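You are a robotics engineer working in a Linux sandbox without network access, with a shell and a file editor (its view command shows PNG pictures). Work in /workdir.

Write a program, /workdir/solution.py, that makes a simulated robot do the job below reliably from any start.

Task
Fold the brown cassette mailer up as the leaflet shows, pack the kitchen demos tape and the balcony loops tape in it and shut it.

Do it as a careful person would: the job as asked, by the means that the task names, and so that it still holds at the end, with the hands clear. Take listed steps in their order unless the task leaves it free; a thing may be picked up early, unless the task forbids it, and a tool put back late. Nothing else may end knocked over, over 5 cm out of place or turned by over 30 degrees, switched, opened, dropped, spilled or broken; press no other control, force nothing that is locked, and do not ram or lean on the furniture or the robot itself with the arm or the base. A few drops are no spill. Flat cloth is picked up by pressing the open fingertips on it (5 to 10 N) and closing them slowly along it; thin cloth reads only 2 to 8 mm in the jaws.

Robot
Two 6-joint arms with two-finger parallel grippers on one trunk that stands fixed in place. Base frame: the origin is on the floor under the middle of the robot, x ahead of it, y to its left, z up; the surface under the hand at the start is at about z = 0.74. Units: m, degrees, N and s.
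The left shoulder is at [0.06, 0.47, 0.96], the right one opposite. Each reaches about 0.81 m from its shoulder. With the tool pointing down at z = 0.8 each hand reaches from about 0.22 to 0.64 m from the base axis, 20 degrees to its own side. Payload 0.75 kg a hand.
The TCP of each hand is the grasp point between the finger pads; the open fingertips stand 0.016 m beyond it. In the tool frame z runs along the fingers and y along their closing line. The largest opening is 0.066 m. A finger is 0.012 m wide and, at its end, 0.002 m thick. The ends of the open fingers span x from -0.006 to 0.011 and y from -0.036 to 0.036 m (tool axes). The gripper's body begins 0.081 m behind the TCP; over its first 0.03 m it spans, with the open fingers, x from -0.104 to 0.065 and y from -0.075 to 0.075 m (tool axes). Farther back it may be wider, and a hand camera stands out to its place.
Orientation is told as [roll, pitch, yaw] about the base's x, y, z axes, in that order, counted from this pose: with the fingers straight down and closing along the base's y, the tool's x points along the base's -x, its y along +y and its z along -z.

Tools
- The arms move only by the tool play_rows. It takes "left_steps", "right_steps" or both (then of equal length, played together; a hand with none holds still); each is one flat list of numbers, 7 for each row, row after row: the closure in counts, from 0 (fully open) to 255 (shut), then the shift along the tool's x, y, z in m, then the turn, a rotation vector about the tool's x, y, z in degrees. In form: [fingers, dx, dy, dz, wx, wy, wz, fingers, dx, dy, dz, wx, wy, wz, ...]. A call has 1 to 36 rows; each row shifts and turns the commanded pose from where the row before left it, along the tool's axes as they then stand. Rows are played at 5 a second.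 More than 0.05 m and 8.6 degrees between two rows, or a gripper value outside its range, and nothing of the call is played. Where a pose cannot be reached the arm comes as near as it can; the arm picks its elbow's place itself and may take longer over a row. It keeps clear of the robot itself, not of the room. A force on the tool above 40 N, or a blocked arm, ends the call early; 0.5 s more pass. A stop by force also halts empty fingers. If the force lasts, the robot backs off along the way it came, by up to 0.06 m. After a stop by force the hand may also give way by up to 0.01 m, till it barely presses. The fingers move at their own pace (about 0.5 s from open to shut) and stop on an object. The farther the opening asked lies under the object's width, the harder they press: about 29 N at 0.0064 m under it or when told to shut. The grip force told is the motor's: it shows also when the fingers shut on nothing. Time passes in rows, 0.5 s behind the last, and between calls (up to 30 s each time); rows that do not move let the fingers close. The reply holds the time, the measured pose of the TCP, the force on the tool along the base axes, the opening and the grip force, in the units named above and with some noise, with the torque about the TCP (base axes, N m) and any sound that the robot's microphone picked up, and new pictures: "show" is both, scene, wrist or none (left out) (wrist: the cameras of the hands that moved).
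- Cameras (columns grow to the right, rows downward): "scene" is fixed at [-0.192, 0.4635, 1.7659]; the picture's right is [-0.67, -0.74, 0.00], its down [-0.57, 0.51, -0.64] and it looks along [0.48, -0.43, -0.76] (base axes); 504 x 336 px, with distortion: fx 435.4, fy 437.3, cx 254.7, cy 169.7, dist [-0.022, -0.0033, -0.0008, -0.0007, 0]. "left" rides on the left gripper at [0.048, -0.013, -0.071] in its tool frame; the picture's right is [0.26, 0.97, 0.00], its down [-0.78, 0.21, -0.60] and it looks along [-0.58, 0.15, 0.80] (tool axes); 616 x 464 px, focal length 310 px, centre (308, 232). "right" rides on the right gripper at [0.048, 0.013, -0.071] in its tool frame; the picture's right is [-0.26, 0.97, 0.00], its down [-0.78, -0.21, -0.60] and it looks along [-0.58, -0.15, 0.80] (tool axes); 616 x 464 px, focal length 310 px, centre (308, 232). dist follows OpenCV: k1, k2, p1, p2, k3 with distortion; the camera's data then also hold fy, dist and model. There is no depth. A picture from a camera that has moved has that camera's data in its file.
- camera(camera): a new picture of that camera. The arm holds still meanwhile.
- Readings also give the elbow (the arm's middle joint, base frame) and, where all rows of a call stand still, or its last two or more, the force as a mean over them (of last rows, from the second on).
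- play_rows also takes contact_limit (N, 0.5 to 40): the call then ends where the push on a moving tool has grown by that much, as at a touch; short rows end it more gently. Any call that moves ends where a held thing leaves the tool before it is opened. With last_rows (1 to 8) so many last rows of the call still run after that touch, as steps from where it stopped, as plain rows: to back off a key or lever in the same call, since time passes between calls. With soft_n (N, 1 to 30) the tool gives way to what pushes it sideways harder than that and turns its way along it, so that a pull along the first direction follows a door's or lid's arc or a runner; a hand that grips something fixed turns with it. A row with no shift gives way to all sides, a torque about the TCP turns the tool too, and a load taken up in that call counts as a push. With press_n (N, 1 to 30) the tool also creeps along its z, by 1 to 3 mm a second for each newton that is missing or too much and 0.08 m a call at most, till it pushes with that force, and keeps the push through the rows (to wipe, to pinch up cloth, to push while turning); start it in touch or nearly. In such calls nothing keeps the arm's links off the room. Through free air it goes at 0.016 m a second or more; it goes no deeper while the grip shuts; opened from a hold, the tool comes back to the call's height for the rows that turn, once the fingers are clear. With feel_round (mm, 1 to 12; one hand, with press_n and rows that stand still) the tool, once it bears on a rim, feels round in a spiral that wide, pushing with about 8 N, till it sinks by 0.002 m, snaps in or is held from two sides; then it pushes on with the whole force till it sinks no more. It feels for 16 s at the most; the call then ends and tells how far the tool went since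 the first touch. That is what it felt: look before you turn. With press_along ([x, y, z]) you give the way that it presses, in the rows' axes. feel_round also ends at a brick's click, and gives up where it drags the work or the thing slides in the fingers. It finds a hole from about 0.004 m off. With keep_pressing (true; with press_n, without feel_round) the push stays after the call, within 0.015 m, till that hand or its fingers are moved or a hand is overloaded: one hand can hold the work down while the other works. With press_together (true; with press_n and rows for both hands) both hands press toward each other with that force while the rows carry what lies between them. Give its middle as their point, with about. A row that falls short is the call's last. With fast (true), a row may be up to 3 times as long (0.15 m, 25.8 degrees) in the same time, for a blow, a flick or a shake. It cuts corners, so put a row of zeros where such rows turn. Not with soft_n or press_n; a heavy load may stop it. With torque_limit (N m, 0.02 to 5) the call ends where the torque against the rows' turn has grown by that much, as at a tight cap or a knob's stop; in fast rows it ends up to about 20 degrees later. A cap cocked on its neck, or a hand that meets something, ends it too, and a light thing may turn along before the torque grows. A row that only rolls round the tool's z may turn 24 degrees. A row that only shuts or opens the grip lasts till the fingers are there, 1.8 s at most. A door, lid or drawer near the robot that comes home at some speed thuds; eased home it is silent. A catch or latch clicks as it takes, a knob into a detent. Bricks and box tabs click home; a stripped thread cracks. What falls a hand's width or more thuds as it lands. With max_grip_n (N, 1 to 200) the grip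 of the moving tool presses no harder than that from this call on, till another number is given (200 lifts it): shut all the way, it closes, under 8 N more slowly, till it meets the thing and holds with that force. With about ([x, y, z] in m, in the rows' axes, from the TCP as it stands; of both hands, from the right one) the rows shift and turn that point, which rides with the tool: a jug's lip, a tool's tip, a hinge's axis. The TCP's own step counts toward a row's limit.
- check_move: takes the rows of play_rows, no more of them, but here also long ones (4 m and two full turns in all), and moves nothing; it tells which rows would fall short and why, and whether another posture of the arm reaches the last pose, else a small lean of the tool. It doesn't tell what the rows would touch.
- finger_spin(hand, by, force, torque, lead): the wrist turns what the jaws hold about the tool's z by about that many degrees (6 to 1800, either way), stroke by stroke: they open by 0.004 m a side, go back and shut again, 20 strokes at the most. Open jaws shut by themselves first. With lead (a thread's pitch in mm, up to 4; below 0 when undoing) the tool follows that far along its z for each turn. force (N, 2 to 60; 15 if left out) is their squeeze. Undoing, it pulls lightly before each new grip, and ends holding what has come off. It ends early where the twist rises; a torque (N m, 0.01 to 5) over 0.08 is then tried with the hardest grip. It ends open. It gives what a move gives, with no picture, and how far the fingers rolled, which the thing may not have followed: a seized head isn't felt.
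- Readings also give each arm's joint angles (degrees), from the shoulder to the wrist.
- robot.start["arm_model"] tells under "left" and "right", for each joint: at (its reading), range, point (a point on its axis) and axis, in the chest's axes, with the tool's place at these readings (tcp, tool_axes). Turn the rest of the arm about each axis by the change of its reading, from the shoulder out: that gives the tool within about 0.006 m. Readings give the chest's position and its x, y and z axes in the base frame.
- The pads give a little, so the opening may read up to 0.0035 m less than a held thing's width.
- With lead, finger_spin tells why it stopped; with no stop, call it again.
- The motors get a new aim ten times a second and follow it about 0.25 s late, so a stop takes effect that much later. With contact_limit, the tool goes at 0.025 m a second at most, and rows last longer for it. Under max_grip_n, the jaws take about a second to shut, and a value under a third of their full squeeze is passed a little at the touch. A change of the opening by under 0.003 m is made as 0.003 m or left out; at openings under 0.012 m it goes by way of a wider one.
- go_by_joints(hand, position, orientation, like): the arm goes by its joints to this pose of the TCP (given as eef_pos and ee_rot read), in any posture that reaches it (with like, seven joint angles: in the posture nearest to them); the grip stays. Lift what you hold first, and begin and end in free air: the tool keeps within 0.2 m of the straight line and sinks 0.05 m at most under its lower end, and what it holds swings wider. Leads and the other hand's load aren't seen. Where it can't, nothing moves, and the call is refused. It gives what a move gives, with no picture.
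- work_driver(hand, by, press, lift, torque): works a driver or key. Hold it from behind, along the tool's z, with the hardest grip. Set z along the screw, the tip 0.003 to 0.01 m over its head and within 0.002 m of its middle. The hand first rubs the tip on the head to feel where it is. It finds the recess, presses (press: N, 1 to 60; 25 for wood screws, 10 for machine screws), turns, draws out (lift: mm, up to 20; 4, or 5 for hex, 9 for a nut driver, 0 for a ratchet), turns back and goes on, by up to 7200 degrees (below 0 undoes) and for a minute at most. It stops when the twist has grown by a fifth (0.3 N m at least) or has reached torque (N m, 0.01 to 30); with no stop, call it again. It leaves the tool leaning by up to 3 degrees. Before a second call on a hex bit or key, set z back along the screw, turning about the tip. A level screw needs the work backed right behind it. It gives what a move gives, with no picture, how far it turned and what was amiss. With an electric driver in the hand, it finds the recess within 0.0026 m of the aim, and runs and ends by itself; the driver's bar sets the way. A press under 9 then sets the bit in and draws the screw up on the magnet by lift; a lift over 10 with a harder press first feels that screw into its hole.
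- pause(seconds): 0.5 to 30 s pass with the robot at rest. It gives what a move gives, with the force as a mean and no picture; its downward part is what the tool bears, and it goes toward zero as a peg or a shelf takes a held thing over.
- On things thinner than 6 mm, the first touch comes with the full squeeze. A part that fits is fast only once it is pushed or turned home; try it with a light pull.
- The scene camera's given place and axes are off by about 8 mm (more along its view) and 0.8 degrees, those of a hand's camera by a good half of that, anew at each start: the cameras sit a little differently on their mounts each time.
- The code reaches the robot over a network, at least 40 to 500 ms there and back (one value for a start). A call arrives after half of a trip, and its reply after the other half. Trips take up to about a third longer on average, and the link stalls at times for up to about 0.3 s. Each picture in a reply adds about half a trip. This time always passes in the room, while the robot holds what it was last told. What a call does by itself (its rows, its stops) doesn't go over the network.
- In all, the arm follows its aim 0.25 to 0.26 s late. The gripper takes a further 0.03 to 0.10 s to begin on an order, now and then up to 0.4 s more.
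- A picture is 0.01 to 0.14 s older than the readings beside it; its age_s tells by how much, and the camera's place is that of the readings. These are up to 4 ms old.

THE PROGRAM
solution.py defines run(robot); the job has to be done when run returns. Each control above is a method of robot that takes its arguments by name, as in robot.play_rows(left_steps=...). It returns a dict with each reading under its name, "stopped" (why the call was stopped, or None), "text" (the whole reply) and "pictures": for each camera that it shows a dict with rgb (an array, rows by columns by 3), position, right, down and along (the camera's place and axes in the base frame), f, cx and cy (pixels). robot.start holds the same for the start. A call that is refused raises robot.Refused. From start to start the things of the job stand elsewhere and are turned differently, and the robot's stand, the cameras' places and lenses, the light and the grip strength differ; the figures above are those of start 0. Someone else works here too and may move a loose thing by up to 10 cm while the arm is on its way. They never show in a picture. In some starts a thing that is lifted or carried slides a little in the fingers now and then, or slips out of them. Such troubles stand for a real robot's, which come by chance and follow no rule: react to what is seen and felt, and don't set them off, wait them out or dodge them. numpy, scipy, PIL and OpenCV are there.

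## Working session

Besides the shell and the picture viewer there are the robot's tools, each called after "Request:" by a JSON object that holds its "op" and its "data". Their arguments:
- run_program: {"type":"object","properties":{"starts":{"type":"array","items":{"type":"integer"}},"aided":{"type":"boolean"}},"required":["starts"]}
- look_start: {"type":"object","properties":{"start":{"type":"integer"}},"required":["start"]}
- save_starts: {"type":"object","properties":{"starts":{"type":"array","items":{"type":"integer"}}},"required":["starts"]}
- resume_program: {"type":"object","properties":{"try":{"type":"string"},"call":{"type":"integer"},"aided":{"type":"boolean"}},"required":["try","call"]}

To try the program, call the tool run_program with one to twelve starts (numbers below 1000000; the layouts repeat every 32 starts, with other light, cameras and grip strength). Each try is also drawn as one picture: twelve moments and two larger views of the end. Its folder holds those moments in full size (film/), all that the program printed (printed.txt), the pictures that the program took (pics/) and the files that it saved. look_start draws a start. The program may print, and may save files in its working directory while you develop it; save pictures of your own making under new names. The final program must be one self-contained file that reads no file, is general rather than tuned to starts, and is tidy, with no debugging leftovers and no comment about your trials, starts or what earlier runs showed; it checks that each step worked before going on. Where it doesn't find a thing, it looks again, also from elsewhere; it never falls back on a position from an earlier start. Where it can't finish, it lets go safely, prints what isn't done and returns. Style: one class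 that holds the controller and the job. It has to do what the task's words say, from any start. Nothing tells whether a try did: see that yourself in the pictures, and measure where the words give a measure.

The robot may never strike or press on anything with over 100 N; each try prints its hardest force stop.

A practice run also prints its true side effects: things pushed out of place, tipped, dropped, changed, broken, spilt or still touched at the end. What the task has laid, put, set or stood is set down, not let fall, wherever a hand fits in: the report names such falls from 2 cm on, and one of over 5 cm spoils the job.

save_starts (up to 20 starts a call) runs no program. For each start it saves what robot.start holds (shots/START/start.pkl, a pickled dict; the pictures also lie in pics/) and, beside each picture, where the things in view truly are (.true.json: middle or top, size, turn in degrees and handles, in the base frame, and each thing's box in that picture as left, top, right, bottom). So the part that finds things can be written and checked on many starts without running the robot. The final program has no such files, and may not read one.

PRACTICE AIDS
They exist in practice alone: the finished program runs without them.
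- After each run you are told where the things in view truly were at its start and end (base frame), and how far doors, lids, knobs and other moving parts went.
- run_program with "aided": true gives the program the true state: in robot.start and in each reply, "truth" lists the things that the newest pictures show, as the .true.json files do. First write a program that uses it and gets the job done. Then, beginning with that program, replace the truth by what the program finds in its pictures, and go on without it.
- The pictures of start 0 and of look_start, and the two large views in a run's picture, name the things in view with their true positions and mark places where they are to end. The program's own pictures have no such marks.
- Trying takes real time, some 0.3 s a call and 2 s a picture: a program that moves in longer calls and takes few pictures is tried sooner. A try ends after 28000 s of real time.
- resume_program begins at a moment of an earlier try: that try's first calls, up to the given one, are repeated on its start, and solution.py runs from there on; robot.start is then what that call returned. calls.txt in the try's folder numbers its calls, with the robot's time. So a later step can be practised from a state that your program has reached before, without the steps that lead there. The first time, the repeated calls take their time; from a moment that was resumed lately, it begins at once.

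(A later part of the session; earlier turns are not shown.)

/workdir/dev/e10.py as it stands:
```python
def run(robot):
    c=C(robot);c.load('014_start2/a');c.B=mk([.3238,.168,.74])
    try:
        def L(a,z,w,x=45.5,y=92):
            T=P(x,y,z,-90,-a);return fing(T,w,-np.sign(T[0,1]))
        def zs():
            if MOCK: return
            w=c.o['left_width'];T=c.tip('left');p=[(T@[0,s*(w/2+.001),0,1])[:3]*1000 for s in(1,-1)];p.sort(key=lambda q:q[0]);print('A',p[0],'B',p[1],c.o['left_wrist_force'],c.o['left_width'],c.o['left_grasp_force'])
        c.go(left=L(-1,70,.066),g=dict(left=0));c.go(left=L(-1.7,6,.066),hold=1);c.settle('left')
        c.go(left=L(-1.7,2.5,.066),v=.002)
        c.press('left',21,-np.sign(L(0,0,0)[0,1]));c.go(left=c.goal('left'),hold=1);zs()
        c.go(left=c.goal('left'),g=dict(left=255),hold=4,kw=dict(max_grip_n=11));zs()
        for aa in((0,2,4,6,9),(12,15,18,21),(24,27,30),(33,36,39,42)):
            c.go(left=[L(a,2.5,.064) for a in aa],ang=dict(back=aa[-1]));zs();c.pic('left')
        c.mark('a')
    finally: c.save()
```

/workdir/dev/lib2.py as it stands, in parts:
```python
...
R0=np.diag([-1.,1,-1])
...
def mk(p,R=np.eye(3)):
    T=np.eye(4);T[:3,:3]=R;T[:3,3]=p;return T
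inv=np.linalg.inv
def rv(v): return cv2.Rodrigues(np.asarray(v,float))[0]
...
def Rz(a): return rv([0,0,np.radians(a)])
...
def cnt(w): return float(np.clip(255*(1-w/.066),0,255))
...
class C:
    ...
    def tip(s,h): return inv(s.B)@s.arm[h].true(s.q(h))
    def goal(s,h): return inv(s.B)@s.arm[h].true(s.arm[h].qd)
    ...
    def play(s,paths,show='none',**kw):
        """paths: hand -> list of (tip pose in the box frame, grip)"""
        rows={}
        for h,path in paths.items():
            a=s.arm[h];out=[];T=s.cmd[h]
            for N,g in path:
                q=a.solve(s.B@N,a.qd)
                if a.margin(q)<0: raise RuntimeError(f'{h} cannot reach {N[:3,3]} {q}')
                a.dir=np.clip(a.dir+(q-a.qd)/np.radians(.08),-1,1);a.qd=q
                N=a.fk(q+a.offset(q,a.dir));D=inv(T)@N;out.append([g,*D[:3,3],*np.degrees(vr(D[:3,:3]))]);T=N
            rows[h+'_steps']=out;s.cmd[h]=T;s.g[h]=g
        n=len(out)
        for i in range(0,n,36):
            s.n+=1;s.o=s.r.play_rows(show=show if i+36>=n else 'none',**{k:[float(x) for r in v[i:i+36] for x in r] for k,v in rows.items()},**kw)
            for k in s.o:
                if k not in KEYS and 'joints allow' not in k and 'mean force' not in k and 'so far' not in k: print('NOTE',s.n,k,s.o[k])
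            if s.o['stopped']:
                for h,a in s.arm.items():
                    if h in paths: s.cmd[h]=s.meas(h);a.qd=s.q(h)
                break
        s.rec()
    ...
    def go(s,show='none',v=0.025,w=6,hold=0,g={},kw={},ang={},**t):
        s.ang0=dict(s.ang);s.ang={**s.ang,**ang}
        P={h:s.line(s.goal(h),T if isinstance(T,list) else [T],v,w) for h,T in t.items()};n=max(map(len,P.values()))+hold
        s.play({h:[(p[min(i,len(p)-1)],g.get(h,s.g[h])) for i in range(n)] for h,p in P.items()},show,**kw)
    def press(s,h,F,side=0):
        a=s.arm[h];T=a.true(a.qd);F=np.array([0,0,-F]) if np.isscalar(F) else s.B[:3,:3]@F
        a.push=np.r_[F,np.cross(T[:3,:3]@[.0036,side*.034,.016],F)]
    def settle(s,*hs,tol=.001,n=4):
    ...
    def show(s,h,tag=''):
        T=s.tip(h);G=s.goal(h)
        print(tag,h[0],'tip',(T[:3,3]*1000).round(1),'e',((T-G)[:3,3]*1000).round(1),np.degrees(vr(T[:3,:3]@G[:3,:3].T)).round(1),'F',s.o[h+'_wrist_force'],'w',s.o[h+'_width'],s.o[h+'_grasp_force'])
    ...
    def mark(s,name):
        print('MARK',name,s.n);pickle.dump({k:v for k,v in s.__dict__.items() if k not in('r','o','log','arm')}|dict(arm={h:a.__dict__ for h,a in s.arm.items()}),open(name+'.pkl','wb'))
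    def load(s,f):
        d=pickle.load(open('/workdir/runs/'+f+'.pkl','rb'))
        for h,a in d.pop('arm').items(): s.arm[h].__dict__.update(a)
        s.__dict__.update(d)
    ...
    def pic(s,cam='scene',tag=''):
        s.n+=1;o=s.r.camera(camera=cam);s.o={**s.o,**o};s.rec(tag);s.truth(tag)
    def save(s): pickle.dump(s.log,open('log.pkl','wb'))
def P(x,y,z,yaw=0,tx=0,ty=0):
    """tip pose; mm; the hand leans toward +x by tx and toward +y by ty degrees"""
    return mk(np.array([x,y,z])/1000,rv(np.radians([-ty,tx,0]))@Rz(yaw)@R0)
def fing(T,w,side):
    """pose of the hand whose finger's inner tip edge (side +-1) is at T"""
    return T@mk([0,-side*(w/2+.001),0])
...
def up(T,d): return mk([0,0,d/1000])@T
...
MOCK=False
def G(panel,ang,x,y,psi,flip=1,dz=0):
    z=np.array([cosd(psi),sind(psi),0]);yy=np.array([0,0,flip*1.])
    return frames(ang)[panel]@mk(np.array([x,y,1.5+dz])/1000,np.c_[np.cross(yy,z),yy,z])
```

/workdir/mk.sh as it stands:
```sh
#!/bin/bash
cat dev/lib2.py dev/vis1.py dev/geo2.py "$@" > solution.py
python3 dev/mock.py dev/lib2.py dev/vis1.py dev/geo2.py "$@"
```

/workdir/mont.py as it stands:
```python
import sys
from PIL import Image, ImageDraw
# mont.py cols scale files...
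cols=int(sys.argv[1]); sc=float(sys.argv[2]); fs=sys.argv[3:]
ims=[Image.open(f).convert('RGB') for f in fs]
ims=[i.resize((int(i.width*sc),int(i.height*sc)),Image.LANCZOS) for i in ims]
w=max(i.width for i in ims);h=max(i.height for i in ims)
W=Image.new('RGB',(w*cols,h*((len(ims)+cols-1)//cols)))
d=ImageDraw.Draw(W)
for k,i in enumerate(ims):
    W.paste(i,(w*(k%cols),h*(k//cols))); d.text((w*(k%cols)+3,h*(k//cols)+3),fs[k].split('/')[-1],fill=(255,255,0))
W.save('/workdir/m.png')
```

Request:
{"op": "resume_program", "data": {"try": "014_start2", "call": 20, "aided": true}}

```text
start 2: the program ran to its end; ended at 53 s after 14 calls; force stops 0; side effects: none; picture: runs/023_start2/film.png
truly, at the start (base frame, m): brown cassette mailer middle [0.336, 0.035, 0.741], turned -94.0 degrees; kitchen demos tape middle [0.395, -0.265, 0.784], turned -97.0 degrees; brown cassette mailer inside top [0.34, 0.035, 0.743], turned -94.0 degrees; balcony loops tape middle [0.386, -0.344, 0.784], turned -97.0 degrees; tape stand middle [0.39, -0.304, 0.753], turned -97.0 degrees; brown cassette mailer front wall middle [0.255, 0.041, 0.741], turned to 0.0 degrees (shut 90.0, open 0.0); brown cassette mailer right inner wall middle [0.324, -0.141, 0.741], turned to 0.0 degrees (shut 90.0, open 0.0); brown cassette mailer right front ear middle [0.249, -0.062, 0.741], turned to -0.0 degrees (shut 90.0, open 0.0); brown cassette mailer right wall top middle [0.326, -0.109, 0.741], turned to 0.0 degrees (shut 90.0, open 0.0); brown cassette mailer right outer wall middle [0.328, -0.077, 0.741], turned to -0.0 degrees (shut 90.0, open 0.0); brown cassette mailer back wall middle [0.417, 0.03, 0.741], turned to -0.0 degrees (shut 90.0, open 0.0); brown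 cassette mailer left front ear middle [0.263, 0.144, 0.741], turned to -0.0 degrees (shut 90.0, open 0.0); brown cassette mailer right back ear middle [0.409, -0.073, 0.741], turned to 0.0 degrees (shut 90.0, open 0.0); brown cassette mailer left outer wall middle [0.344, 0.148, 0.741], turned to -0.0 degrees (shut 90.0, open 0.0); brown cassette mailer left wall top middle [0.346, 0.18, 0.741], turned to 0.0 degrees (shut 90.0, open 0.0); brown cassette mailer left back ear middle [0.423, 0.133, 0.741], turned to 0.0 degrees (shut 90.0, open 0.0)
truly, at the end (base frame, m): brown cassette mailer middle [0.33, 0.173, 0.742], turned -91.0 degrees; kitchen demos tape middle [0.395, -0.265, 0.784], turned -97.0 degrees; balcony loops tape middle [0.386, -0.344, 0.784], turned -97.0 degrees; brown cassette mailer left back ear middle [0.412, 0.274, 0.742], turned to 0.6 degrees (shut 90.0, open 0.0); brown cassette mailer left outer wall middle [0.332, 0.285, 0.742], turned to 0.0 degrees (shut 90.0, open 0.0); brown cassette mailer left wall top middle [0.333, 0.318, 0.742], turned to 0.1 degrees (shut 90.0, open 0.0); brown cassette mailer left inner wall middle [0.333, 0.35, 0.742], turned to -0.0 degrees (shut 90.0, open 0.0); brown cassette mailer back wall middle [0.412, 0.171, 0.742], turned to 0.0 degrees (shut 90.0, open 0.0); brown cassette mailer left lid wing middle [0.494, 0.263, 0.742], turned to 0.2 degrees (shut 90.0, open 0.0); brown cassette mailer left front ear middle [0.252, 0.277, 0.742], turned to 0.6 degrees (shut 90.0, open 0.0); brown cassette mailer lid middle [0.491, 0.17, 0.742], turned to -0.0 degrees (shut 90.0, open 0.0); brown cassette mailer front wall middle [0.249, 0.175, 0.742], turned to -0.0 degrees (shut 90.0, open 0.0); brown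 cassette mailer right back ear middle [0.408, 0.069, 0.742], turned to 0.0 degrees (shut 90.0, open 0.0); brown cassette mailer right outer wall middle [0.328, 0.06, 0.742], turned to 0.0 degrees (shut 90.0, open 0.0); brown cassette mailer tuck flap middle [0.567, 0.168, 0.742], turned to 0.0 degrees (shut 90.0, open 0.0); brown cassette mailer right lid wing middle [0.49, 0.077, 0.742], turned to 0.1 degrees (shut 90.0, open 0.0)
truly, parts that move: brown cassette mailer front wall turns from 90 (shut) to 0 (open) degrees: 0 at the start, 0 to 0 on the way, -0 at the end; brown cassette mailer right inner wall turns from 90 (shut) to 0 (open) degrees: 0 at the start, 0 to 0 on the way, 0 at the end; brown cassette mailer right front ear turns from 90 (shut) to 0 (open) degrees: -0 at the start, -0 to -0 on the way, -0 at the end; brown cassette mailer right wall top turns from 90 (shut) to 0 (open) degrees: 0 at the start, 0 to 0 on the way, 0 at the end; brown cassette mailer right outer wall turns from 90 (shut) to 0 (open) degrees: -0 at the start, -0 to -0 on the way, 0 at the end; brown cassette mailer back wall turns from 90 (shut) to 0 (open) degrees: -0 at the start, -0 to 12.1 on the way, 0 at the end; brown cassette mailer left front ear turns from 90 (shut) to 0 (open) degrees: -0 at the start, -0 to 0.6 on the way, 0.6 at the end; brown cassette mailer right back ear turns from 90 (shut) to 0 (open) degrees: 0 at the start, 0 to 0 on the way, 0 at the end
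A [45.68 91.55  1.77] B [113.65  91.23  -0.16] [1.8, -1.5, 17.1] 0.066 0.1
A [45.9  91.72  2.08] B [109.97  91.43   0.15] [1.8, -2.7, 19.3] 0.0621 8.8
A [46.04 91.62  2.3 ] B [108.83  91.51  12.42] [5.7, -3.7, 15.1] 0.0616 9.3
28  T [0.324, 0.169, 0.742] 0.0 0 lbe=4 bw=12
A [51.46 93.07  2.97] B [89.12 93.06 17.04] [-0.4, -2.3, 3.3] 0.0382 0.1
30  T [0.329, 0.171, 0.742] -1.0 0
A [59.69 98.29  5.32] B [70.33 98.19 11.07] [2.2, -1.1, -0.2] 0.0101 0.0
32  T [0.33, 0.173, 0.742] -1.0 0
A [60.47 98.92 10.97] B [62.01 98.9  12.25] [2.1, -0.9, 1.2] 0.0 17.0
34  T [0.33, 0.173, 0.742] -1.0 0
MARK a 34
```

```bash
cd /workdir; sed -i "s/c.press('left',21/c.press('left',27/; s/max_grip_n=11/max_grip_n=17/; s/for aa in((0,2,4,6,9),(12,15,18,21),/for aa in((0,2,4,6,9),(12,15),(18,21),/; s/y=92/y=90/" dev/e10.py; ./mk.sh dev/e10.py
```

```text
(no output)
```

Request:
{"op": "resume_program", "data": {"try": "014_start2", "call": 20, "aided": true}}

```text
start 2: the program ran to its end; ended at 54 s after 16 calls; force stops 0; side effects: none; picture: runs/024_start2/film.png
truly, at the start (base frame, m): brown cassette mailer middle [0.336, 0.035, 0.741], turned -94.0 degrees; kitchen demos tape middle [0.395, -0.265, 0.784], turned -97.0 degrees; brown cassette mailer inside top [0.34, 0.035, 0.743], turned -94.0 degrees; balcony loops tape middle [0.386, -0.344, 0.784], turned -97.0 degrees; tape stand middle [0.39, -0.304, 0.753], turned -97.0 degrees; brown cassette mailer front wall middle [0.255, 0.041, 0.741], turned to 0.0 degrees (shut 90.0, open 0.0); brown cassette mailer right inner wall middle [0.324, -0.141, 0.741], turned to 0.0 degrees (shut 90.0, open 0.0); brown cassette mailer right front ear middle [0.249, -0.062, 0.741], turned to -0.0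 degrees (shut 90.0, open 0.0); brown cassette mailer right wall top middle [0.326, -0.109, 0.741], turned to 0.0 degrees (shut 90.0, open 0.0); brown cassette mailer right outer wall middle [0.328, -0.077, 0.741], turned to -0.0 degrees (shut 90.0, open 0.0); brown cassette mailer back wall middle [0.417, 0.03, 0.741], turned to -0.0 degrees (shut 90.0, open 0.0); brown cassette mailer left front ear middle [0.263, 0.144, 0.741], turned to -0.0 degrees (shut 90.0, open 0.0); brown cassette mailer right back ear middle [0.409, -0.073, 0.741], turned to 0.0 degrees (shut 90.0, open 0.0); brown cassette mailer left outer wall middle [0.344, 0.148, 0.741], turned to -0.0 degrees (shut 90.0, open 0.0); brown cassette mailer left wall top middle [0.346, 0.18, 0.741], turned to 0.0 degrees (shut 90.0, open 0.0); brown cassette mailer left back ear middle [0.423, 0.133, 0.741], turned to 0.0 degrees (shut 90.0, open 0.0)
truly, at the end (base frame, m): brown cassette mailer middle [0.334, 0.178, 0.742], turned -90.0 degrees; kitchen demos tape middle [0.395, -0.265, 0.784], turned -97.0 degrees; balcony loops tape middle [0.386, -0.344, 0.784], turned -97.0 degrees; brown cassette mailer left outer wall middle [0.334, 0.29, 0.742], turned to 0.0 degrees (shut 90.0, open 0.0); brown cassette mailer left back ear middle [0.415, 0.281, 0.742], turned to 1.0 degrees (shut 90.0, open 0.0); brown cassette mailer left wall top middle [0.334, 0.323, 0.742], turned to 0.0 degrees (shut 90.0, open 0.0); brown cassette mailer left inner wall middle [0.334, 0.354, 0.742], turned to -0.0 degrees (shut 90.0, open 0.0); brown cassette mailer back wall middle [0.416, 0.178, 0.741], turned to 0.0 degrees (shut 90.0, open 0.0); brown cassette mailer left front ear middle [0.254, 0.28, 0.742],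 turned to 0.5 degrees (shut 90.0, open 0.0); brown cassette mailer left lid wing middle [0.496, 0.271, 0.742], turned to 0.3 degrees (shut 90.0, open 0.0); brown cassette mailer front wall middle [0.253, 0.178, 0.742], turned to 0.4 degrees (shut 90.0, open 0.0); brown cassette mailer lid middle [0.496, 0.178, 0.742], turned to 0.0 degrees (shut 90.0, open 0.0); brown cassette mailer right back ear middle [0.415, 0.075, 0.742], turned to 0.0 degrees (shut 90.0, open 0.0); brown cassette mailer right outer wall middle [0.335, 0.065, 0.741], turned to -0.0 degrees (shut 90.0, open 0.0); brown cassette mailer tuck flap middle [0.572, 0.178, 0.742], turned to -0.1 degrees (shut 90.0, open 0.0); brown cassette mailer right lid wing middle [0.496, 0.085, 0.742], turned to 0.0 degrees (shut 90.0, open 0.0)
truly, parts that move: brown cassette mailer front wall turns from 90 (shut) to 0 (open) degrees: 0 at the start, 0 to 0.4 on the way, 0.4 at the end; brown cassette mailer right inner wall turns from 90 (shut) to 0 (open) degrees: 0 at the start, 0 to 0 on the way, 0 at the end; brown cassette mailer right front ear turns from 90 (shut) to 0 (open) degrees: -0 at the start, -0 to -0 on the way, -0 at the end; brown cassette mailer right wall top turns from 90 (shut) to 0 (open) degrees: 0 at the start, 0 to 0 on the way, 0 at the end; brown cassette mailer right outer wall turns from 90 (shut) to 0 (open) degrees: -0 at the start, -0 to -0 on the way, -0 at the end; brown cassette mailer back wall turns from 90 (shut) to 0 (open) degrees: -0 at the start, -0 to 0.3 on the way, 0 at the end; brown cassette mailer left front ear turns from 90 (shut) to 0 (open) degrees: -0 at the start, -0 to 0.5 on the way, 0.5 at the end; brown cassette mailer right back ear turns from 90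 (shut) to 0 (open) degrees: 0 at the start, 0 to 0 on the way, 0 at the end
A [46.52 89.38  1.91] B [114.29  89.29   0.09] [4.7, -2.0, 24.4] 0.0658 0.0
A [46.96 89.35  1.86] B [109.53  89.27  -0.03] [2.0, -2.1, 24.0] 0.0606 15.6
A [58.17 91.05  2.36] B [83.3  90.98  6.01] [-1.1, -2.9, 10.9] 0.0234 1.1
28  T [0.33, 0.171, 0.742] 0.0 0 lbe=1
A [68.37 92.89  2.17] B [70.31 92.88  2.64] [3.4, -4.9, 8.6] 0.0 13.6
30  T [0.337, 0.173, 0.742] -1.0 0
A [66.66 95.67  2.13] B [68.54 95.66  2.78] [4.4, -5.1, 3.9] 0.0 13.9
32  T [0.336, 0.176, 0.742] -1.0 0
A [62.13 99.69  3.07] B [63.9  99.68  4.  ] [2.0, -1.6, -1.8] 0.0 14.2
34  T [0.334, 0.178, 0.742] 0.0 0
A [ 57.87 101.23   6.87] B [ 59.41 101.2    8.14] [1.4, -1.4, 2.0] 0.0 13.6
36  T [0.334, 0.178, 0.742] 0.0 0
MARK a 36
```

```bash
cd /workdir; python3 mont.py 2 1.5 runs/020_start2/pics/055_scene.png runs/023_start2/pics/029_left.png; cat dev/e6.py
```

```text
def run(robot):
    c=C(robot);c.preset(2)
    try:
        c.sync('right',mk([.3,-.3,1.0],rpy(0,0,0)));c.sync('left')
        D=lambda z:P(70,20,z,0,0,10) if 0 else P(70,40,z,0)
        c.go(left=D(40),g=dict(left=cnt(.06)));c.go(left=D(8),hold=1);c.settle('left');c.go(left=D(-3),v=.003,hold=2);c.show('left');c.pic()
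        B0=c.B
        for x,y,yaw in((.336,.075,-4),(.336,.115,-4),(.336,.115,11),(.32,.19,0)):
            c.go(left=inv(B0)@mk([x,y,.74],Rz(yaw))@D(-3),v=.005,w=2,hold=2);c.show('left');c.pic()
        c.go(left=up(c.goal('left'),60),v=.01,hold=1);c.pic()
        c.mark('a')
    finally: c.save()Traceback (most recent call last):
  File "/workdir/mont.py", line 5, in <module>
    ims=[Image.open(f).convert('RGB') for f in fs]
         ~~~~~~~~~~^^^
    fp = builtins.open(filename, "rb")
FileNotFoundError: [Errno 2] No such file or directory: 'runs/023_start2/pics/029_left.png'
```

View /workdir/m.png

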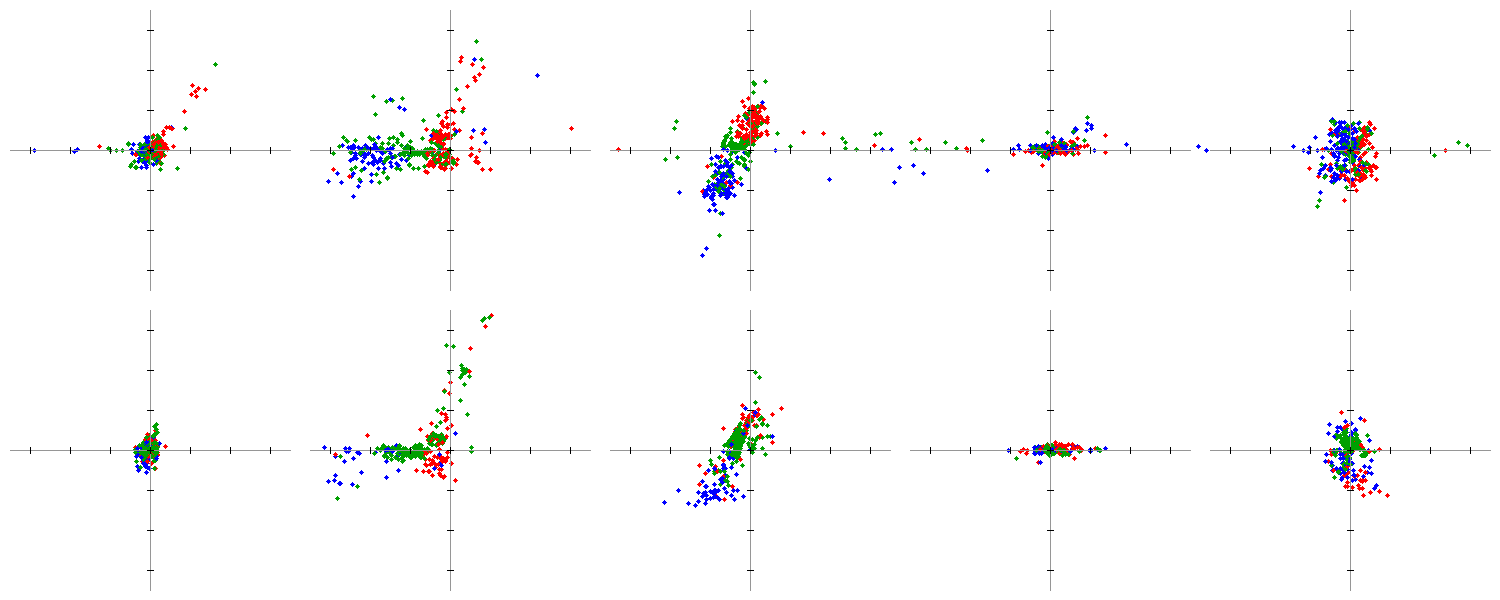

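```bash
cd /workdir; ls runs/023_start2/pics; python3 mont.py 2 1.5 runs/020_start2/pics/055_scene.png $(ls runs/023_start2/pics/*left.png | head -1)
```

```text
027_scene.json
027_scene.png
037_left.json
037_left.png
039_left.json
039_left.png
042_left.json
042_left.png
044_left.json
044_left.png
```

View /workdir/m.png

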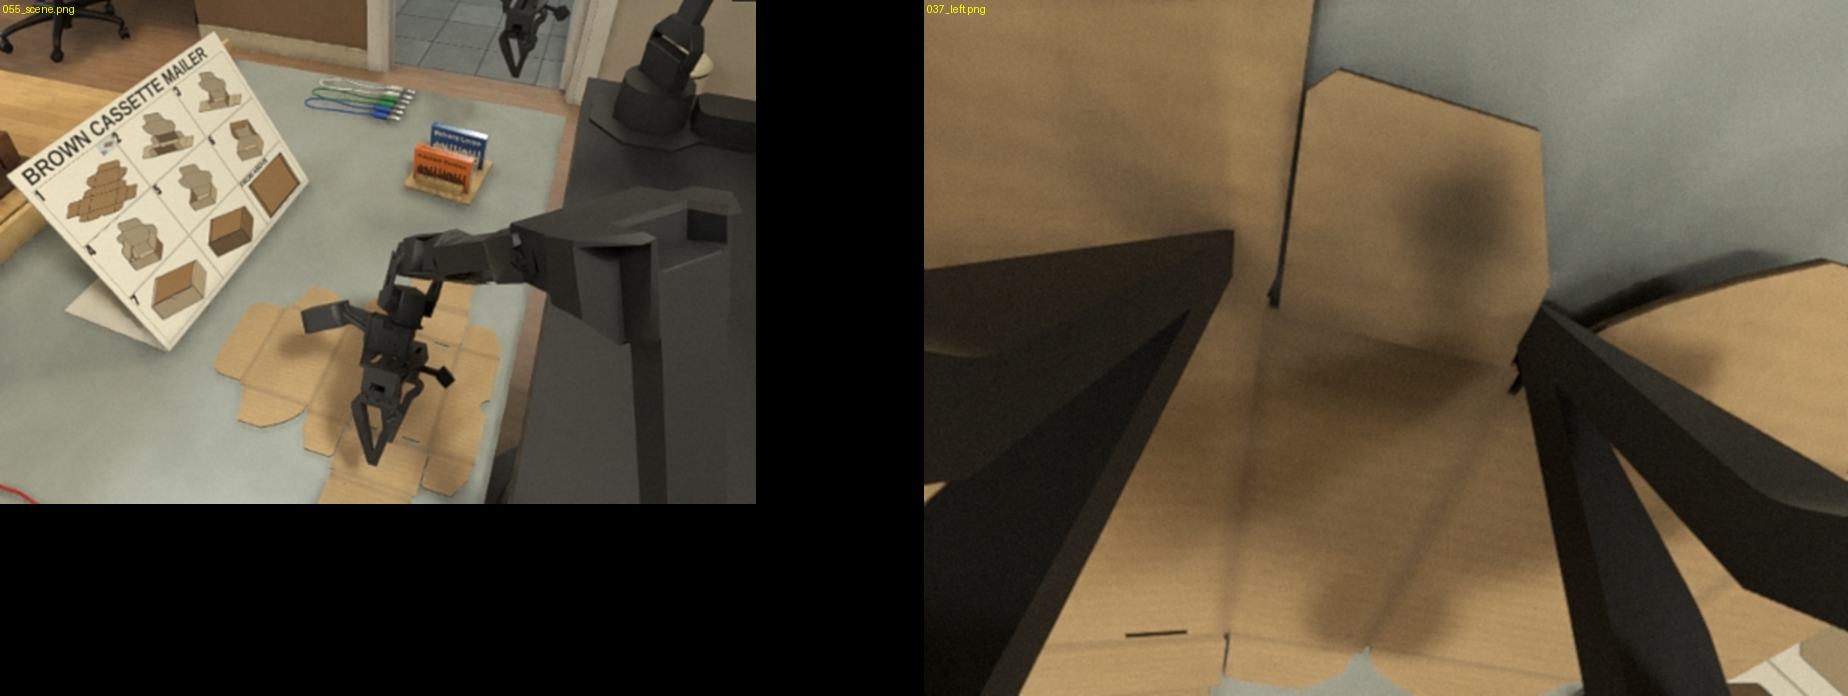

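```bash
cd /workdir; cat >> dev/lib2.py <<'E'
NAMES={'front wall':'front','back wall':'back','lid':'lid','tuck flap':'flap',**{f'{s} {n}':k+s[0].upper() for s in('left','right') for n,k in(('front ear','fear'),('back ear','bear'),('outer wall','outer'),('wall top','top'),('inner wall','inner'),('lid wing','wing'))}}
def see(c,cam='scene',tag=''):
    if MOCK: return
    c.pic(cam,tag)
    for t in c.o.get('truth',[]):
        n=t['name'][22:]
        if t['name']=='brown cassette mailer': c.B=mk([*t['centre'][:2],.74],Rz(t['yaw']+90))
        elif n in NAMES: c.ang[NAMES[n]]=t['now']
def pinch(c,h,edge,out,yaw,S,N,top=40,steps=(0,2,4,7,10,14,18,22,26,30,34,37,40),ang={},tilt=-1.7):
    """edge: point on the free edge (mm); out: unit direction from the hinge to it"""
    out=np.array([*out,0.]);A=np.array([*edge,0.])-out*64.5;ax=np.cross(out,[0,0,1]);side=-np.sign(P(0,0,0,yaw)[:3,1]@out)
    def L(a,z,w=.066): return fing(mk((A+[0,0,z])/1000,rv(np.radians(a)*ax)@Rz(yaw)@R0),w,side)
    def zs():
        if MOCK: return
        w=c.o[h+'_width'];T=c.tip(h);print('A',(T@[0,side*(w/2+.001),0,1])[:3]*1000,'B',(T@[0,-side*(w/2+.001),0,1])[:3]*1000,c.o[h+'_wrist_force'],w,c.o[h+'_grasp_force'])
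    c.go(**{h:L(tilt,60)},g={h:0});c.go(**{h:L(tilt,6)},hold=1);c.settle(h)
    c.go(**{h:L(tilt,2.5)},v=.002)
    c.press(h,N,side);c.go(**{h:c.goal(h)},hold=1)
    c.go(**{h:c.goal(h)},g={h:255},hold=2,kw=dict(max_grip_n=S));zs()
    c.go(**{h:[L(a,2.5,.063) for a in steps if a<=top]},ang=ang);zs();ok=MOCK or c.o[h+'_width']>.05
    c.pic(h)
    c.go(**{h:L(top*.6,2.5,.063)});c.press(h,0)
    c.go(**{h:[L(top*.6,4,.063),L(top*.6,6,.066)]},g={h:0},hold=1,kw=dict(max_grip_n=200))
    c.go(**{h:c.goal(h)@mk([0,0,-.06])})
    return ok
def drag(c,h,x,y,yaw,B1,N=14):
    B0=c.B;D=lambda z:P(x,y,z,yaw)
    c.go(**{h:D(50)},g={h:0});c.go(**{h:D(6)},hold=1);c.settle(h);c.go(**{h:D(2.5)},v=.002);c.press(h,N);c.go(**{h:D(2.5)},hold=1)
    c.go(**{h:inv(B0)@B1@D(2.5)},v=.006,w=2,hold=1);c.show(h);c.press(h,0);c.B=B1;c.go(**{h:[D(8),D(60)]})
E
cat > dev/e11.py <<'E'
def run(robot):
    c=C(robot);c.load('014_start2/a');c.B=mk([.3238,.168,.74])
    try:
        drag(c,'left',0,40,0,mk([.365,.168,.74]));see(c,'left');see(c)
        for S in(13,10,17):
            ok=pinch(c,'left',(-110,40),(-1,0),-90,S,S+11,ang=dict(front=45));see(c,'left');see(c)
            if ok: break
        c.mark('a')
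    finally: c.save()
E
./mk.sh dev/e11.py
```

```text
(no output)
```

Request:
{"op": "resume_program", "data": {"try": "014_start2", "call": 20, "aided": true}}

```text
start 2: the program ran to its end; ended at 103 s after 51 calls; force stops 1, the hardest at 40 N; side effects: none; picture: runs/025_start2/film.png
truly, at the start (base frame, m): brown cassette mailer middle [0.336, 0.035, 0.741], turned -94.0 degrees; kitchen demos tape middle [0.395, -0.265, 0.784], turned -97.0 degrees; brown cassette mailer inside top [0.34, 0.035, 0.743], turned -94.0 degrees; balcony loops tape middle [0.386, -0.344, 0.784], turned -97.0 degrees; tape stand middle [0.39, -0.304, 0.753], turned -97.0 degrees; brown cassette mailer front wall middle [0.255, 0.041, 0.741], turned to 0.0 degrees (shut 90.0, open 0.0); brown cassette mailer right inner wall middle [0.324, -0.141, 0.741], turned to 0.0 degrees (shut 90.0, open 0.0); brown cassette mailer right front ear middle [0.249, -0.062, 0.741], turned to -0.0 degrees (shut 90.0, open 0.0); brown cassette mailer right wall top middle [0.326, -0.109, 0.741], turned to 0.0 degrees (shut 90.0, open 0.0); brown cassette mailer right outer wall middle [0.328, -0.077, 0.741], turned to -0.0 degrees (shut 90.0, open 0.0); brown cassette mailer back wall middle [0.417, 0.03, 0.741], turned to -0.0 degrees (shut 90.0, open 0.0); brown cassette mailer left front ear middle [0.263, 0.144, 0.741], turned to -0.0 degrees (shut 90.0, open 0.0); brown cassette mailer right back ear middle [0.409, -0.073, 0.741], turned to 0.0 degrees (shut 90.0, open 0.0); brown cassette mailer left outer wall middle [0.344, 0.148, 0.741], turned to -0.0 degrees (shut 90.0, open 0.0); brown cassette mailer left wall top middle [0.346, 0.18, 0.741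], turned to 0.0 degrees (shut 90.0, open 0.0); brown cassette mailer left back ear middle [0.423, 0.133, 0.741], turned to 0.0 degrees (shut 90.0, open 0.0)
truly, at the end (base frame, m): brown cassette mailer middle [0.393, 0.167, 0.742], turned -89.0 degrees; kitchen demos tape middle [0.395, -0.265, 0.784], turned -97.0 degrees; balcony loops tape middle [0.386, -0.344, 0.784], turned -97.0 degrees; brown cassette mailer front wall middle [0.314, 0.166, 0.752], turned to 22.1 degrees (shut 90.0, open 0.0); brown cassette mailer left front ear middle [0.314, 0.269, 0.752], turned to 0.3 degrees (shut 90.0, open 0.0); brown cassette mailer left outer wall middle [0.391, 0.28, 0.742], turned to 0.6 degrees (shut 90.0, open 0.0); brown cassette mailer left wall top middle [0.391, 0.312, 0.742], turned to -0.0 degrees (shut 90.0, open 0.0); brown cassette mailer back wall middle [0.475, 0.168, 0.741], turned to -0.0 degrees (shut 90.0, open 0.0); brown cassette mailer right front ear middle [0.316, 0.063, 0.752], turned to 0.7 degrees (shut 90.0, open 0.0); brown cassette mailer left back ear middle [0.472, 0.271, 0.742], turned to 0.3 degrees (shut 90.0, open 0.0); brown cassette mailer left inner wall middle [0.391, 0.344, 0.742], turned to -0.0 degrees (shut 90.0, open 0.0); brown cassette mailer right outer wall middle [0.394, 0.055, 0.742], turned to 0.4 degrees (shut 90.0, open 0.0); brown cassette mailer right wall top middle [0.395, 0.022, 0.742], turned to -0.1 degrees (shut 90.0, open 0.0); brown cassette mailer right back ear middle [0.474, 0.065, 0.742], turned to 0.2 degrees (shut 90.0, open 0.0); brown cassette mailer lid middle [0.554, 0.169, 0.742], turned to 0.1 degrees (shut 90.0, open 0.0); brown cassette mailer left lid wing middle [0.554, 0.262, 0.742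], turned to 0.0 degrees (shut 90.0, open 0.0)
truly, parts that move: brown cassette mailer front wall turns from 90 (shut) to 0 (open) degrees: 0 at the start, 0 to 50 on the way, 22.1 at the end; brown cassette mailer right inner wall turns from 90 (shut) to 0 (open) degrees: 0 at the start, -0.1 to 0 on the way, -0.1 at the end; brown cassette mailer right front ear turns from 90 (shut) to 0 (open) degrees: -0 at the start, -0 to 0.7 on the way, 0.7 at the end; brown cassette mailer right wall top turns from 90 (shut) to 0 (open) degrees: 0 at the start, -0.1 to 0 on the way, -0.1 at the end; brown cassette mailer right outer wall turns from 90 (shut) to 0 (open) degrees: -0 at the start, -0 to 0.5 on the way, 0.4 at the end; brown cassette mailer back wall turns from 90 (shut) to 0 (open) degrees: -0 at the start, -0.6 to -0 on the way, -0 at the end; brown cassette mailer left front ear turns from 90 (shut) to 0 (open) degrees: -0 at the start, -0 to 0.3 on the way, 0.3 at the end; brown cassette mailer right back ear turns from 90 (shut) to 0 (open) degrees: 0 at the start, 0 to 0.2 on the way, 0.2 at the end
 l tip [34.  40.7  2.2] e [-7.2  0.7 -0.3] [ 0.2  0.8 -1.2] F [-9.6, 3.3, 13.9] w 0.0658 0.2
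29  T [0.356, 0.171, 0.742] -2.0 0
30  T [0.356, 0.171, 0.742] -2.0 0
A [-45.51  39.23   2.28] B [-111.17   39.41    0.21] [3.2, -2.5, 20.6] 0.0637 12.2
A [-63.44  45.99   4.78] B [-86.8   45.82  25.02] [-4.1, 2.7, 1.8] 0.0289 0.1
38  T [0.349, 0.174, 0.742] -2.0 0 fw=4
42  T [0.377, 0.166, 0.742] -2.0 0 fw=3
43  T [0.377, 0.166, 0.742] -2.0 0 fw=3
A [-44.48  39.64   2.11] B [-110.64   39.29   -0.29] [1.3, -1.7, 17.3] 0.0642 9.3
A [-59.19  45.     3.46] B [-89.41  44.62  29.2 ] [-4.4, 2.5, 2.6] 0.0377 0.0
53  T [0.372, 0.169, 0.742] -3.0 0 fw=8
57  T [0.389, 0.168, 0.742] 1.0 0 fw=6
58  T [0.389, 0.168, 0.742] 1.0 0 fw=6
NOTE 64 stopped in row 1 (left hand) the force on the tool passed its limit at 40 N (the readings are from after the stop); the commanded pose is now the measured one
A [-46.3   40.4    2.45] B [-110.96   40.41    0.15] [-1.2, 0.7, 5.0] 0.0627 5.7
A [-51.17  40.57   4.05] B [-93.53  40.64  39.6 ] [-6.1, 1.9, 13.6] 0.0533 14.4
66  T [0.391, 0.168, 0.741] 1.0 0 fw=50
70  T [0.393, 0.167, 0.742] 1.0 0 fw=22
71  T [0.393, 0.167, 0.742] 1.0 0 fw=22
MARK a 71
```

```bash
cd /workdir; cat > dev/e12.py <<'E'
def run(robot):
    c=C(robot);c.load('025_start2/a');h='left'
    try:
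        def F(a,at=None,back=0):
            T=G('front',dict(front=a),-86,35,0)
            if at is not None: T[:3,3]=G('front',dict(front=at),-86,35,0)[:3,3]
            return T@mk([0,0,-back/1000])
        rest=22
        for top in(90,115,140):
            a=max(rest,40)
            c.go(left=[F(a,rest+5*(a>rest),50)],g={h:cnt(.026)});c.go(left=F(a,rest+5*(a>rest)),v=.012,hold=1);c.show(h)
            c.go(left=F(a),g={h:255},hold=3,ang=dict(front=a));c.show(h)
            c.go(left=[F(x) for x in np.linspace(a,top,12)],w=4,hold=1,ang=dict(front=top));c.show(h);c.pic()
            if top==115: c.r.pause(seconds=20) if not MOCK else 0
            rest=top*.6
            c.go(left=[F(x) for x in np.linspace(top,rest,8)],w=4,hold=1,ang=dict(front=rest)) if 0 else 0
            c.go(left=F(top-15),w=3,ang=dict(front=top-15));c.go(left=F(top-15),g={h:0},hold=2);c.go(left=F(top-15,None,60),hold=1);see(c);see(c,h)
            rest=c.ang['front']
        c.mark('a')
    finally: c.save()
E
./mk.sh dev/e12.py
```

```text
 line [11] 13 rows: l plate -44@12
 line [11] 6 rows: l plate -42@0
 line [12] 4 rows: l finger-front -1@2, l plate -7@0
 line [13] 24 rows: l plate -7@0
```

Request:
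{"op": "resume_program", "data": {"try": "025_start2", "call": 71, "aided": true}}

```text
start 2: the program ran to its end; ended at 178 s after 31 calls; force stops 1, the hardest at 40 N; side effects: none; picture: runs/026_start2/film.png
truly, at the start (base frame, m): brown cassette mailer middle [0.336, 0.035, 0.741], turned -94.0 degrees; kitchen demos tape middle [0.395, -0.265, 0.784], turned -97.0 degrees; brown cassette mailer inside top [0.34, 0.035, 0.743], turned -94.0 degrees; balcony loops tape middle [0.386, -0.344, 0.784], turned -97.0 degrees; tape stand middle [0.39, -0.304, 0.753], turned -97.0 degrees; brown cassette mailer front wall middle [0.255, 0.041, 0.741], turned to 0.0 degrees (shut 90.0, open 0.0); brown cassette mailer right inner wall middle [0.324, -0.141, 0.741], turned to 0.0 degrees (shut 90.0, open 0.0); brown cassette mailer right front ear middle [0.249, -0.062, 0.741], turned to -0.0 degrees (shut 90.0, open 0.0); brown cassette mailer right wall top middle [0.326, -0.109, 0.741], turned to 0.0 degrees (shut 90.0, open 0.0); brown cassette mailer right outer wall middle [0.328, -0.077, 0.741], turned to -0.0 degrees (shut 90.0, open 0.0); brown cassette mailer back wall middle [0.417, 0.03, 0.741], turned to -0.0 degrees (shut 90.0, open 0.0); brown cassette mailer left front ear middle [0.263, 0.144, 0.741], turned to -0.0 degrees (shut 90.0, open 0.0); brown cassette mailer right back ear middle [0.409, -0.073, 0.741], turned to 0.0 degrees (shut 90.0, open 0.0); brown cassette mailer left outer wall middle [0.344, 0.148, 0.741], turned to -0.0 degrees (shut 90.0, open 0.0); brown cassette mailer left wall top middle [0.346, 0.18, 0.741], turned to 0.0 degrees (shut 90.0, open 0.0); brown cassette mailer left back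 ear middle [0.423, 0.133, 0.741], turned to 0.0 degrees (shut 90.0, open 0.0)
truly, at the end (base frame, m): brown cassette mailer middle [0.402, 0.165, 0.742], turned -90.0 degrees; kitchen demos tape middle [0.395, -0.265, 0.784], turned -97.0 degrees; brown cassette mailer inside top [0.406, 0.165, 0.743], turned -90.0 degrees; balcony loops tape middle [0.386, -0.344, 0.784], turned -97.0 degrees; brown cassette mailer back wall middle [0.483, 0.165, 0.742], turned to 0.1 degrees (shut 90.0, open 0.0); brown cassette mailer left outer wall middle [0.401, 0.277, 0.742], turned to 0.3 degrees (shut 90.0, open 0.0); brown cassette mailer left back ear middle [0.481, 0.268, 0.742], turned to 0.4 degrees (shut 90.0, open 0.0); brown cassette mailer front wall middle [0.322, 0.165, 0.75], turned to 16.6 degrees (shut 90.0, open 0.0); brown cassette mailer left wall top middle [0.401, 0.31, 0.742], turned to -0.0 degrees (shut 90.0, open 0.0); brown cassette mailer left front ear middle [0.322, 0.268, 0.749], turned to 0.3 degrees (shut 90.0, open 0.0); brown cassette mailer left inner wall middle [0.401, 0.342, 0.742], turned to -0.0 degrees (shut 90.0, open 0.0); brown cassette mailer lid middle [0.563, 0.165, 0.742], turned to -0.1 degrees (shut 90.0, open 0.0); brown cassette mailer left lid wing middle [0.563, 0.258, 0.742], turned to 0.1 degrees (shut 90.0, open 0.0); brown cassette mailer right back ear middle [0.482, 0.062, 0.742], turned to 0.4 degrees (shut 90.0, open 0.0); brown cassette mailer right outer wall middle [0.402, 0.052, 0.742], turned to 0.2 degrees (shut 90.0, open 0.0); brown cassette mailer right front ear middle [0.323, 0.062, 0.75], turned to 0.7 degrees (shut 90.0, open 0.0)
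truly, parts that move: brown cassette mailer front wall turns from 90 (shut) to 0 (open) degrees: 0 at the start, 0 to 50 on the way, 16.6 at the end; brown cassette mailer right inner wall turns from 90 (shut) to 0 (open) degrees: 0 at the start, -0.1 to 0 on the way, -0.1 at the end; brown cassette mailer right front ear turns from 90 (shut) to 0 (open) degrees: -0 at the start, -0 to 0.7 on the way, 0.7 at the end; brown cassette mailer right wall top turns from 90 (shut) to 0 (open) degrees: 0 at the start, -0.1 to 0 on the way, -0.1 at the end; brown cassette mailer right outer wall turns from 90 (shut) to 0 (open) degrees: -0 at the start, -0 to 0.5 on the way, 0.2 at the end; brown cassette mailer back wall turns from 90 (shut) to 0 (open) degrees: -0 at the start, -1.8 to 0.1 on the way, 0.1 at the end; brown cassette mailer left front ear turns from 90 (shut) to 0 (open) degrees: -0 at the start, -0 to 0.3 on the way, 0.3 at the end; brown cassette mailer right back ear turns from 90 (shut) to 0 (open) degrees: 0 at the start, 0 to 0.4 on the way, 0.4 at the end
NOTE 72 left hand out of reach, approached as far as the arm can row 11 (row 11: the arm would meet the robot's body; short by 0.008 m and 6.0 degrees)
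 l tip [-75.6  32.4  16.9] e [ 6.7 -2.6  0.2] [-0.9 18.5  0.5] F [-3.2, 3.4, 3.9] w 0.026 0.1
 l tip [-67.9  33.9  18.3] e [10.3 -1.1 -4.7] [-0.6 18.6  0.5] F [-0.3, 0.4, -2.7] w 0.0 25.4
 l tip [-36.6  32.4  25.4] e [15.9 -2.6 -9.6] [-0.8 17.3  0. ] F [-4.4, 3.7, 0.9] w 0.0 25.5
76  T [0.393, 0.167, 0.742] 1.0 0 fw=17
80  T [0.393, 0.167, 0.742] 1.0 0 fw=17
81  T [0.393, 0.167, 0.742] 1.0 0 fw=17
 l tip [-77.2  33.   15.4] e [ 6.5 -2.   1.5] [-0.7 19.   0.4] F [-2.5, 3.7, 4.7] w 0.026 0.0
 l tip [-67.7  38.   17.3] e [10.5  3.  -5.8] [ 0.1 19.7  0.5] F [-0.2, 0.9, -3.4] w 0.0 25.8
 l tip [-22.1  35.8  17.2] e [ 16.2   0.8 -14.7] [-0.4 18.  -0.3] F [-6.3, 3.3, 1.9] w 0.0 25.8
86  T [0.394, 0.167, 0.742] 0.0 0 fw=16
90  T [0.394, 0.167, 0.742] 0.0 0 fw=16
91  T [0.394, 0.167, 0.742] 0.0 0 fw=16
 l tip [-76.6  33.2  14.1] e [ 7.  -1.8  0.3] [-1.2 19.1  0.3] F [-3.9, 2.8, 4.4] w 0.0257 0.1
 l tip [-67.5  35.6  17.2] e [10.6  0.6 -5.8] [-0.4 19.6  0.4] F [-0.4, 0.1, -2.7] w 0.0 25.8
NOTE 95 left hand out of reach, approached as far as the arm can row 32 (row 32: joint 2 at its end (1 is at the shoulder); short by 0.004 m and 3.0 degrees)
 l tip [-16.   36.6  18.8] e [10.9  1.6 -4.3] [-0.8  8.3 -0.3] F [-12.0, 7.4, 12.0] w 0.0 25.2
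96  T [0.394, 0.167, 0.742] 0.0 0 fw=16
100  T [0.402, 0.165, 0.742] 0.0 0 fw=17
101  T [0.402, 0.165, 0.742] 0.0 0 fw=17
MARK a 101
```

```bash
cd /workdir; python3 - <<'E'
s=open('dev/lib2.py').read()
s=s.replace("print('NOTE',s.n,k,s.o[k])\n","print('NOTE',s.n,k,s.o[k])\n            if any('out of reach' in k for k in s.o): raise RuntimeError('clipped')\n")
open('dev/lib2.py','w').write(s)
E
cat > dev/e12.py <<'E'
def run(robot):
    c=C(robot);c.load('025_start2/a');h='left'
    try:
        def F(a,at=None,back=0,psi=-15):
            T=G('front',dict(front=a),-88,45,psi)
            if at is not None: T[:3,3]=G('front',dict(front=at),-88,45,0)[:3,3]
            return T@mk([0,0,-back/1000])
        rest=22
        for top in(90,115,135):
            a=max(rest,54);at=rest-3*(a>rest)
            c.go(left=[up(F(a+10,at,30),20),F(a,at,28)],g={h:cnt(.030)});c.go(left=F(a,at),v=.012,hold=1);c.show(h)
            c.go(left=[F(a,(a+at)/2),F(a)],g={h:255},hold=2,ang=dict(front=a));c.show(h)
            c.go(left=[F(x) for x in np.linspace(a,top,12)],w=4,hold=1,ang=dict(front=top));c.show(h);c.pic()
            if top==115: c.r.pause(seconds=20) if not MOCK else 0
            c.go(left=F(top-15),w=3,ang=dict(front=top-15));c.go(left=F(top-15),g={h:0},hold=2);c.go(left=F(top-15,None,60),hold=1);see(c)
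            if MOCK: c.ang['front']=top*.6
            rest=c.ang['front']
        c.mark('a')
    finally: c.save()
E
./mk.sh dev/e12.py
```

```text
 line [11] 11 rows: l jump -23@8, l plate -24@10
 line [11] 4 rows: l plate -21@0
 line [12] 4 rows: l finger-front -0@2, l plate -5@0
 line [13] 13 rows: l jump -19@5
 line [11] 4 rows: l jump -18@1, l plate -10@3
 line [11] 4 rows: l plate -8@0
 line [13] 24 rows: l jump -14@6
 line [11] 6 rows: l jump -8@5
 line [13] 24 rows: l jump -13@1
```

```bash
cd /workdir; python3 - <<'E'
s=open('dev/e12.py').read()
s=s.replace("psi=-15","psi=0").replace("a=max(rest,54)","a=max(rest,44)").replace("at=rest-3*(a>rest)","at=rest+1*(a>rest)").replace("up(F(a+10,at,30),20),F(a,at,28)","up(F(a,at,25),50),F(a,at,25)")
s=s.replace("        rest=22\n","        rest=22;drag(c,h,10,20,-90,mk([.40,.27,.74]));see(c);drag(c,h,10,20,-90,mk([.44,.27,.74]));see(c);see(c,h);c.mark('b')\n")
open('dev/e12.py','w').write(s)
E
./mk.sh dev/e12.py
```

```text
 line [11] 10 rows: l jump -2@5
 line [12] 4 rows: l finger-front -2@2
```

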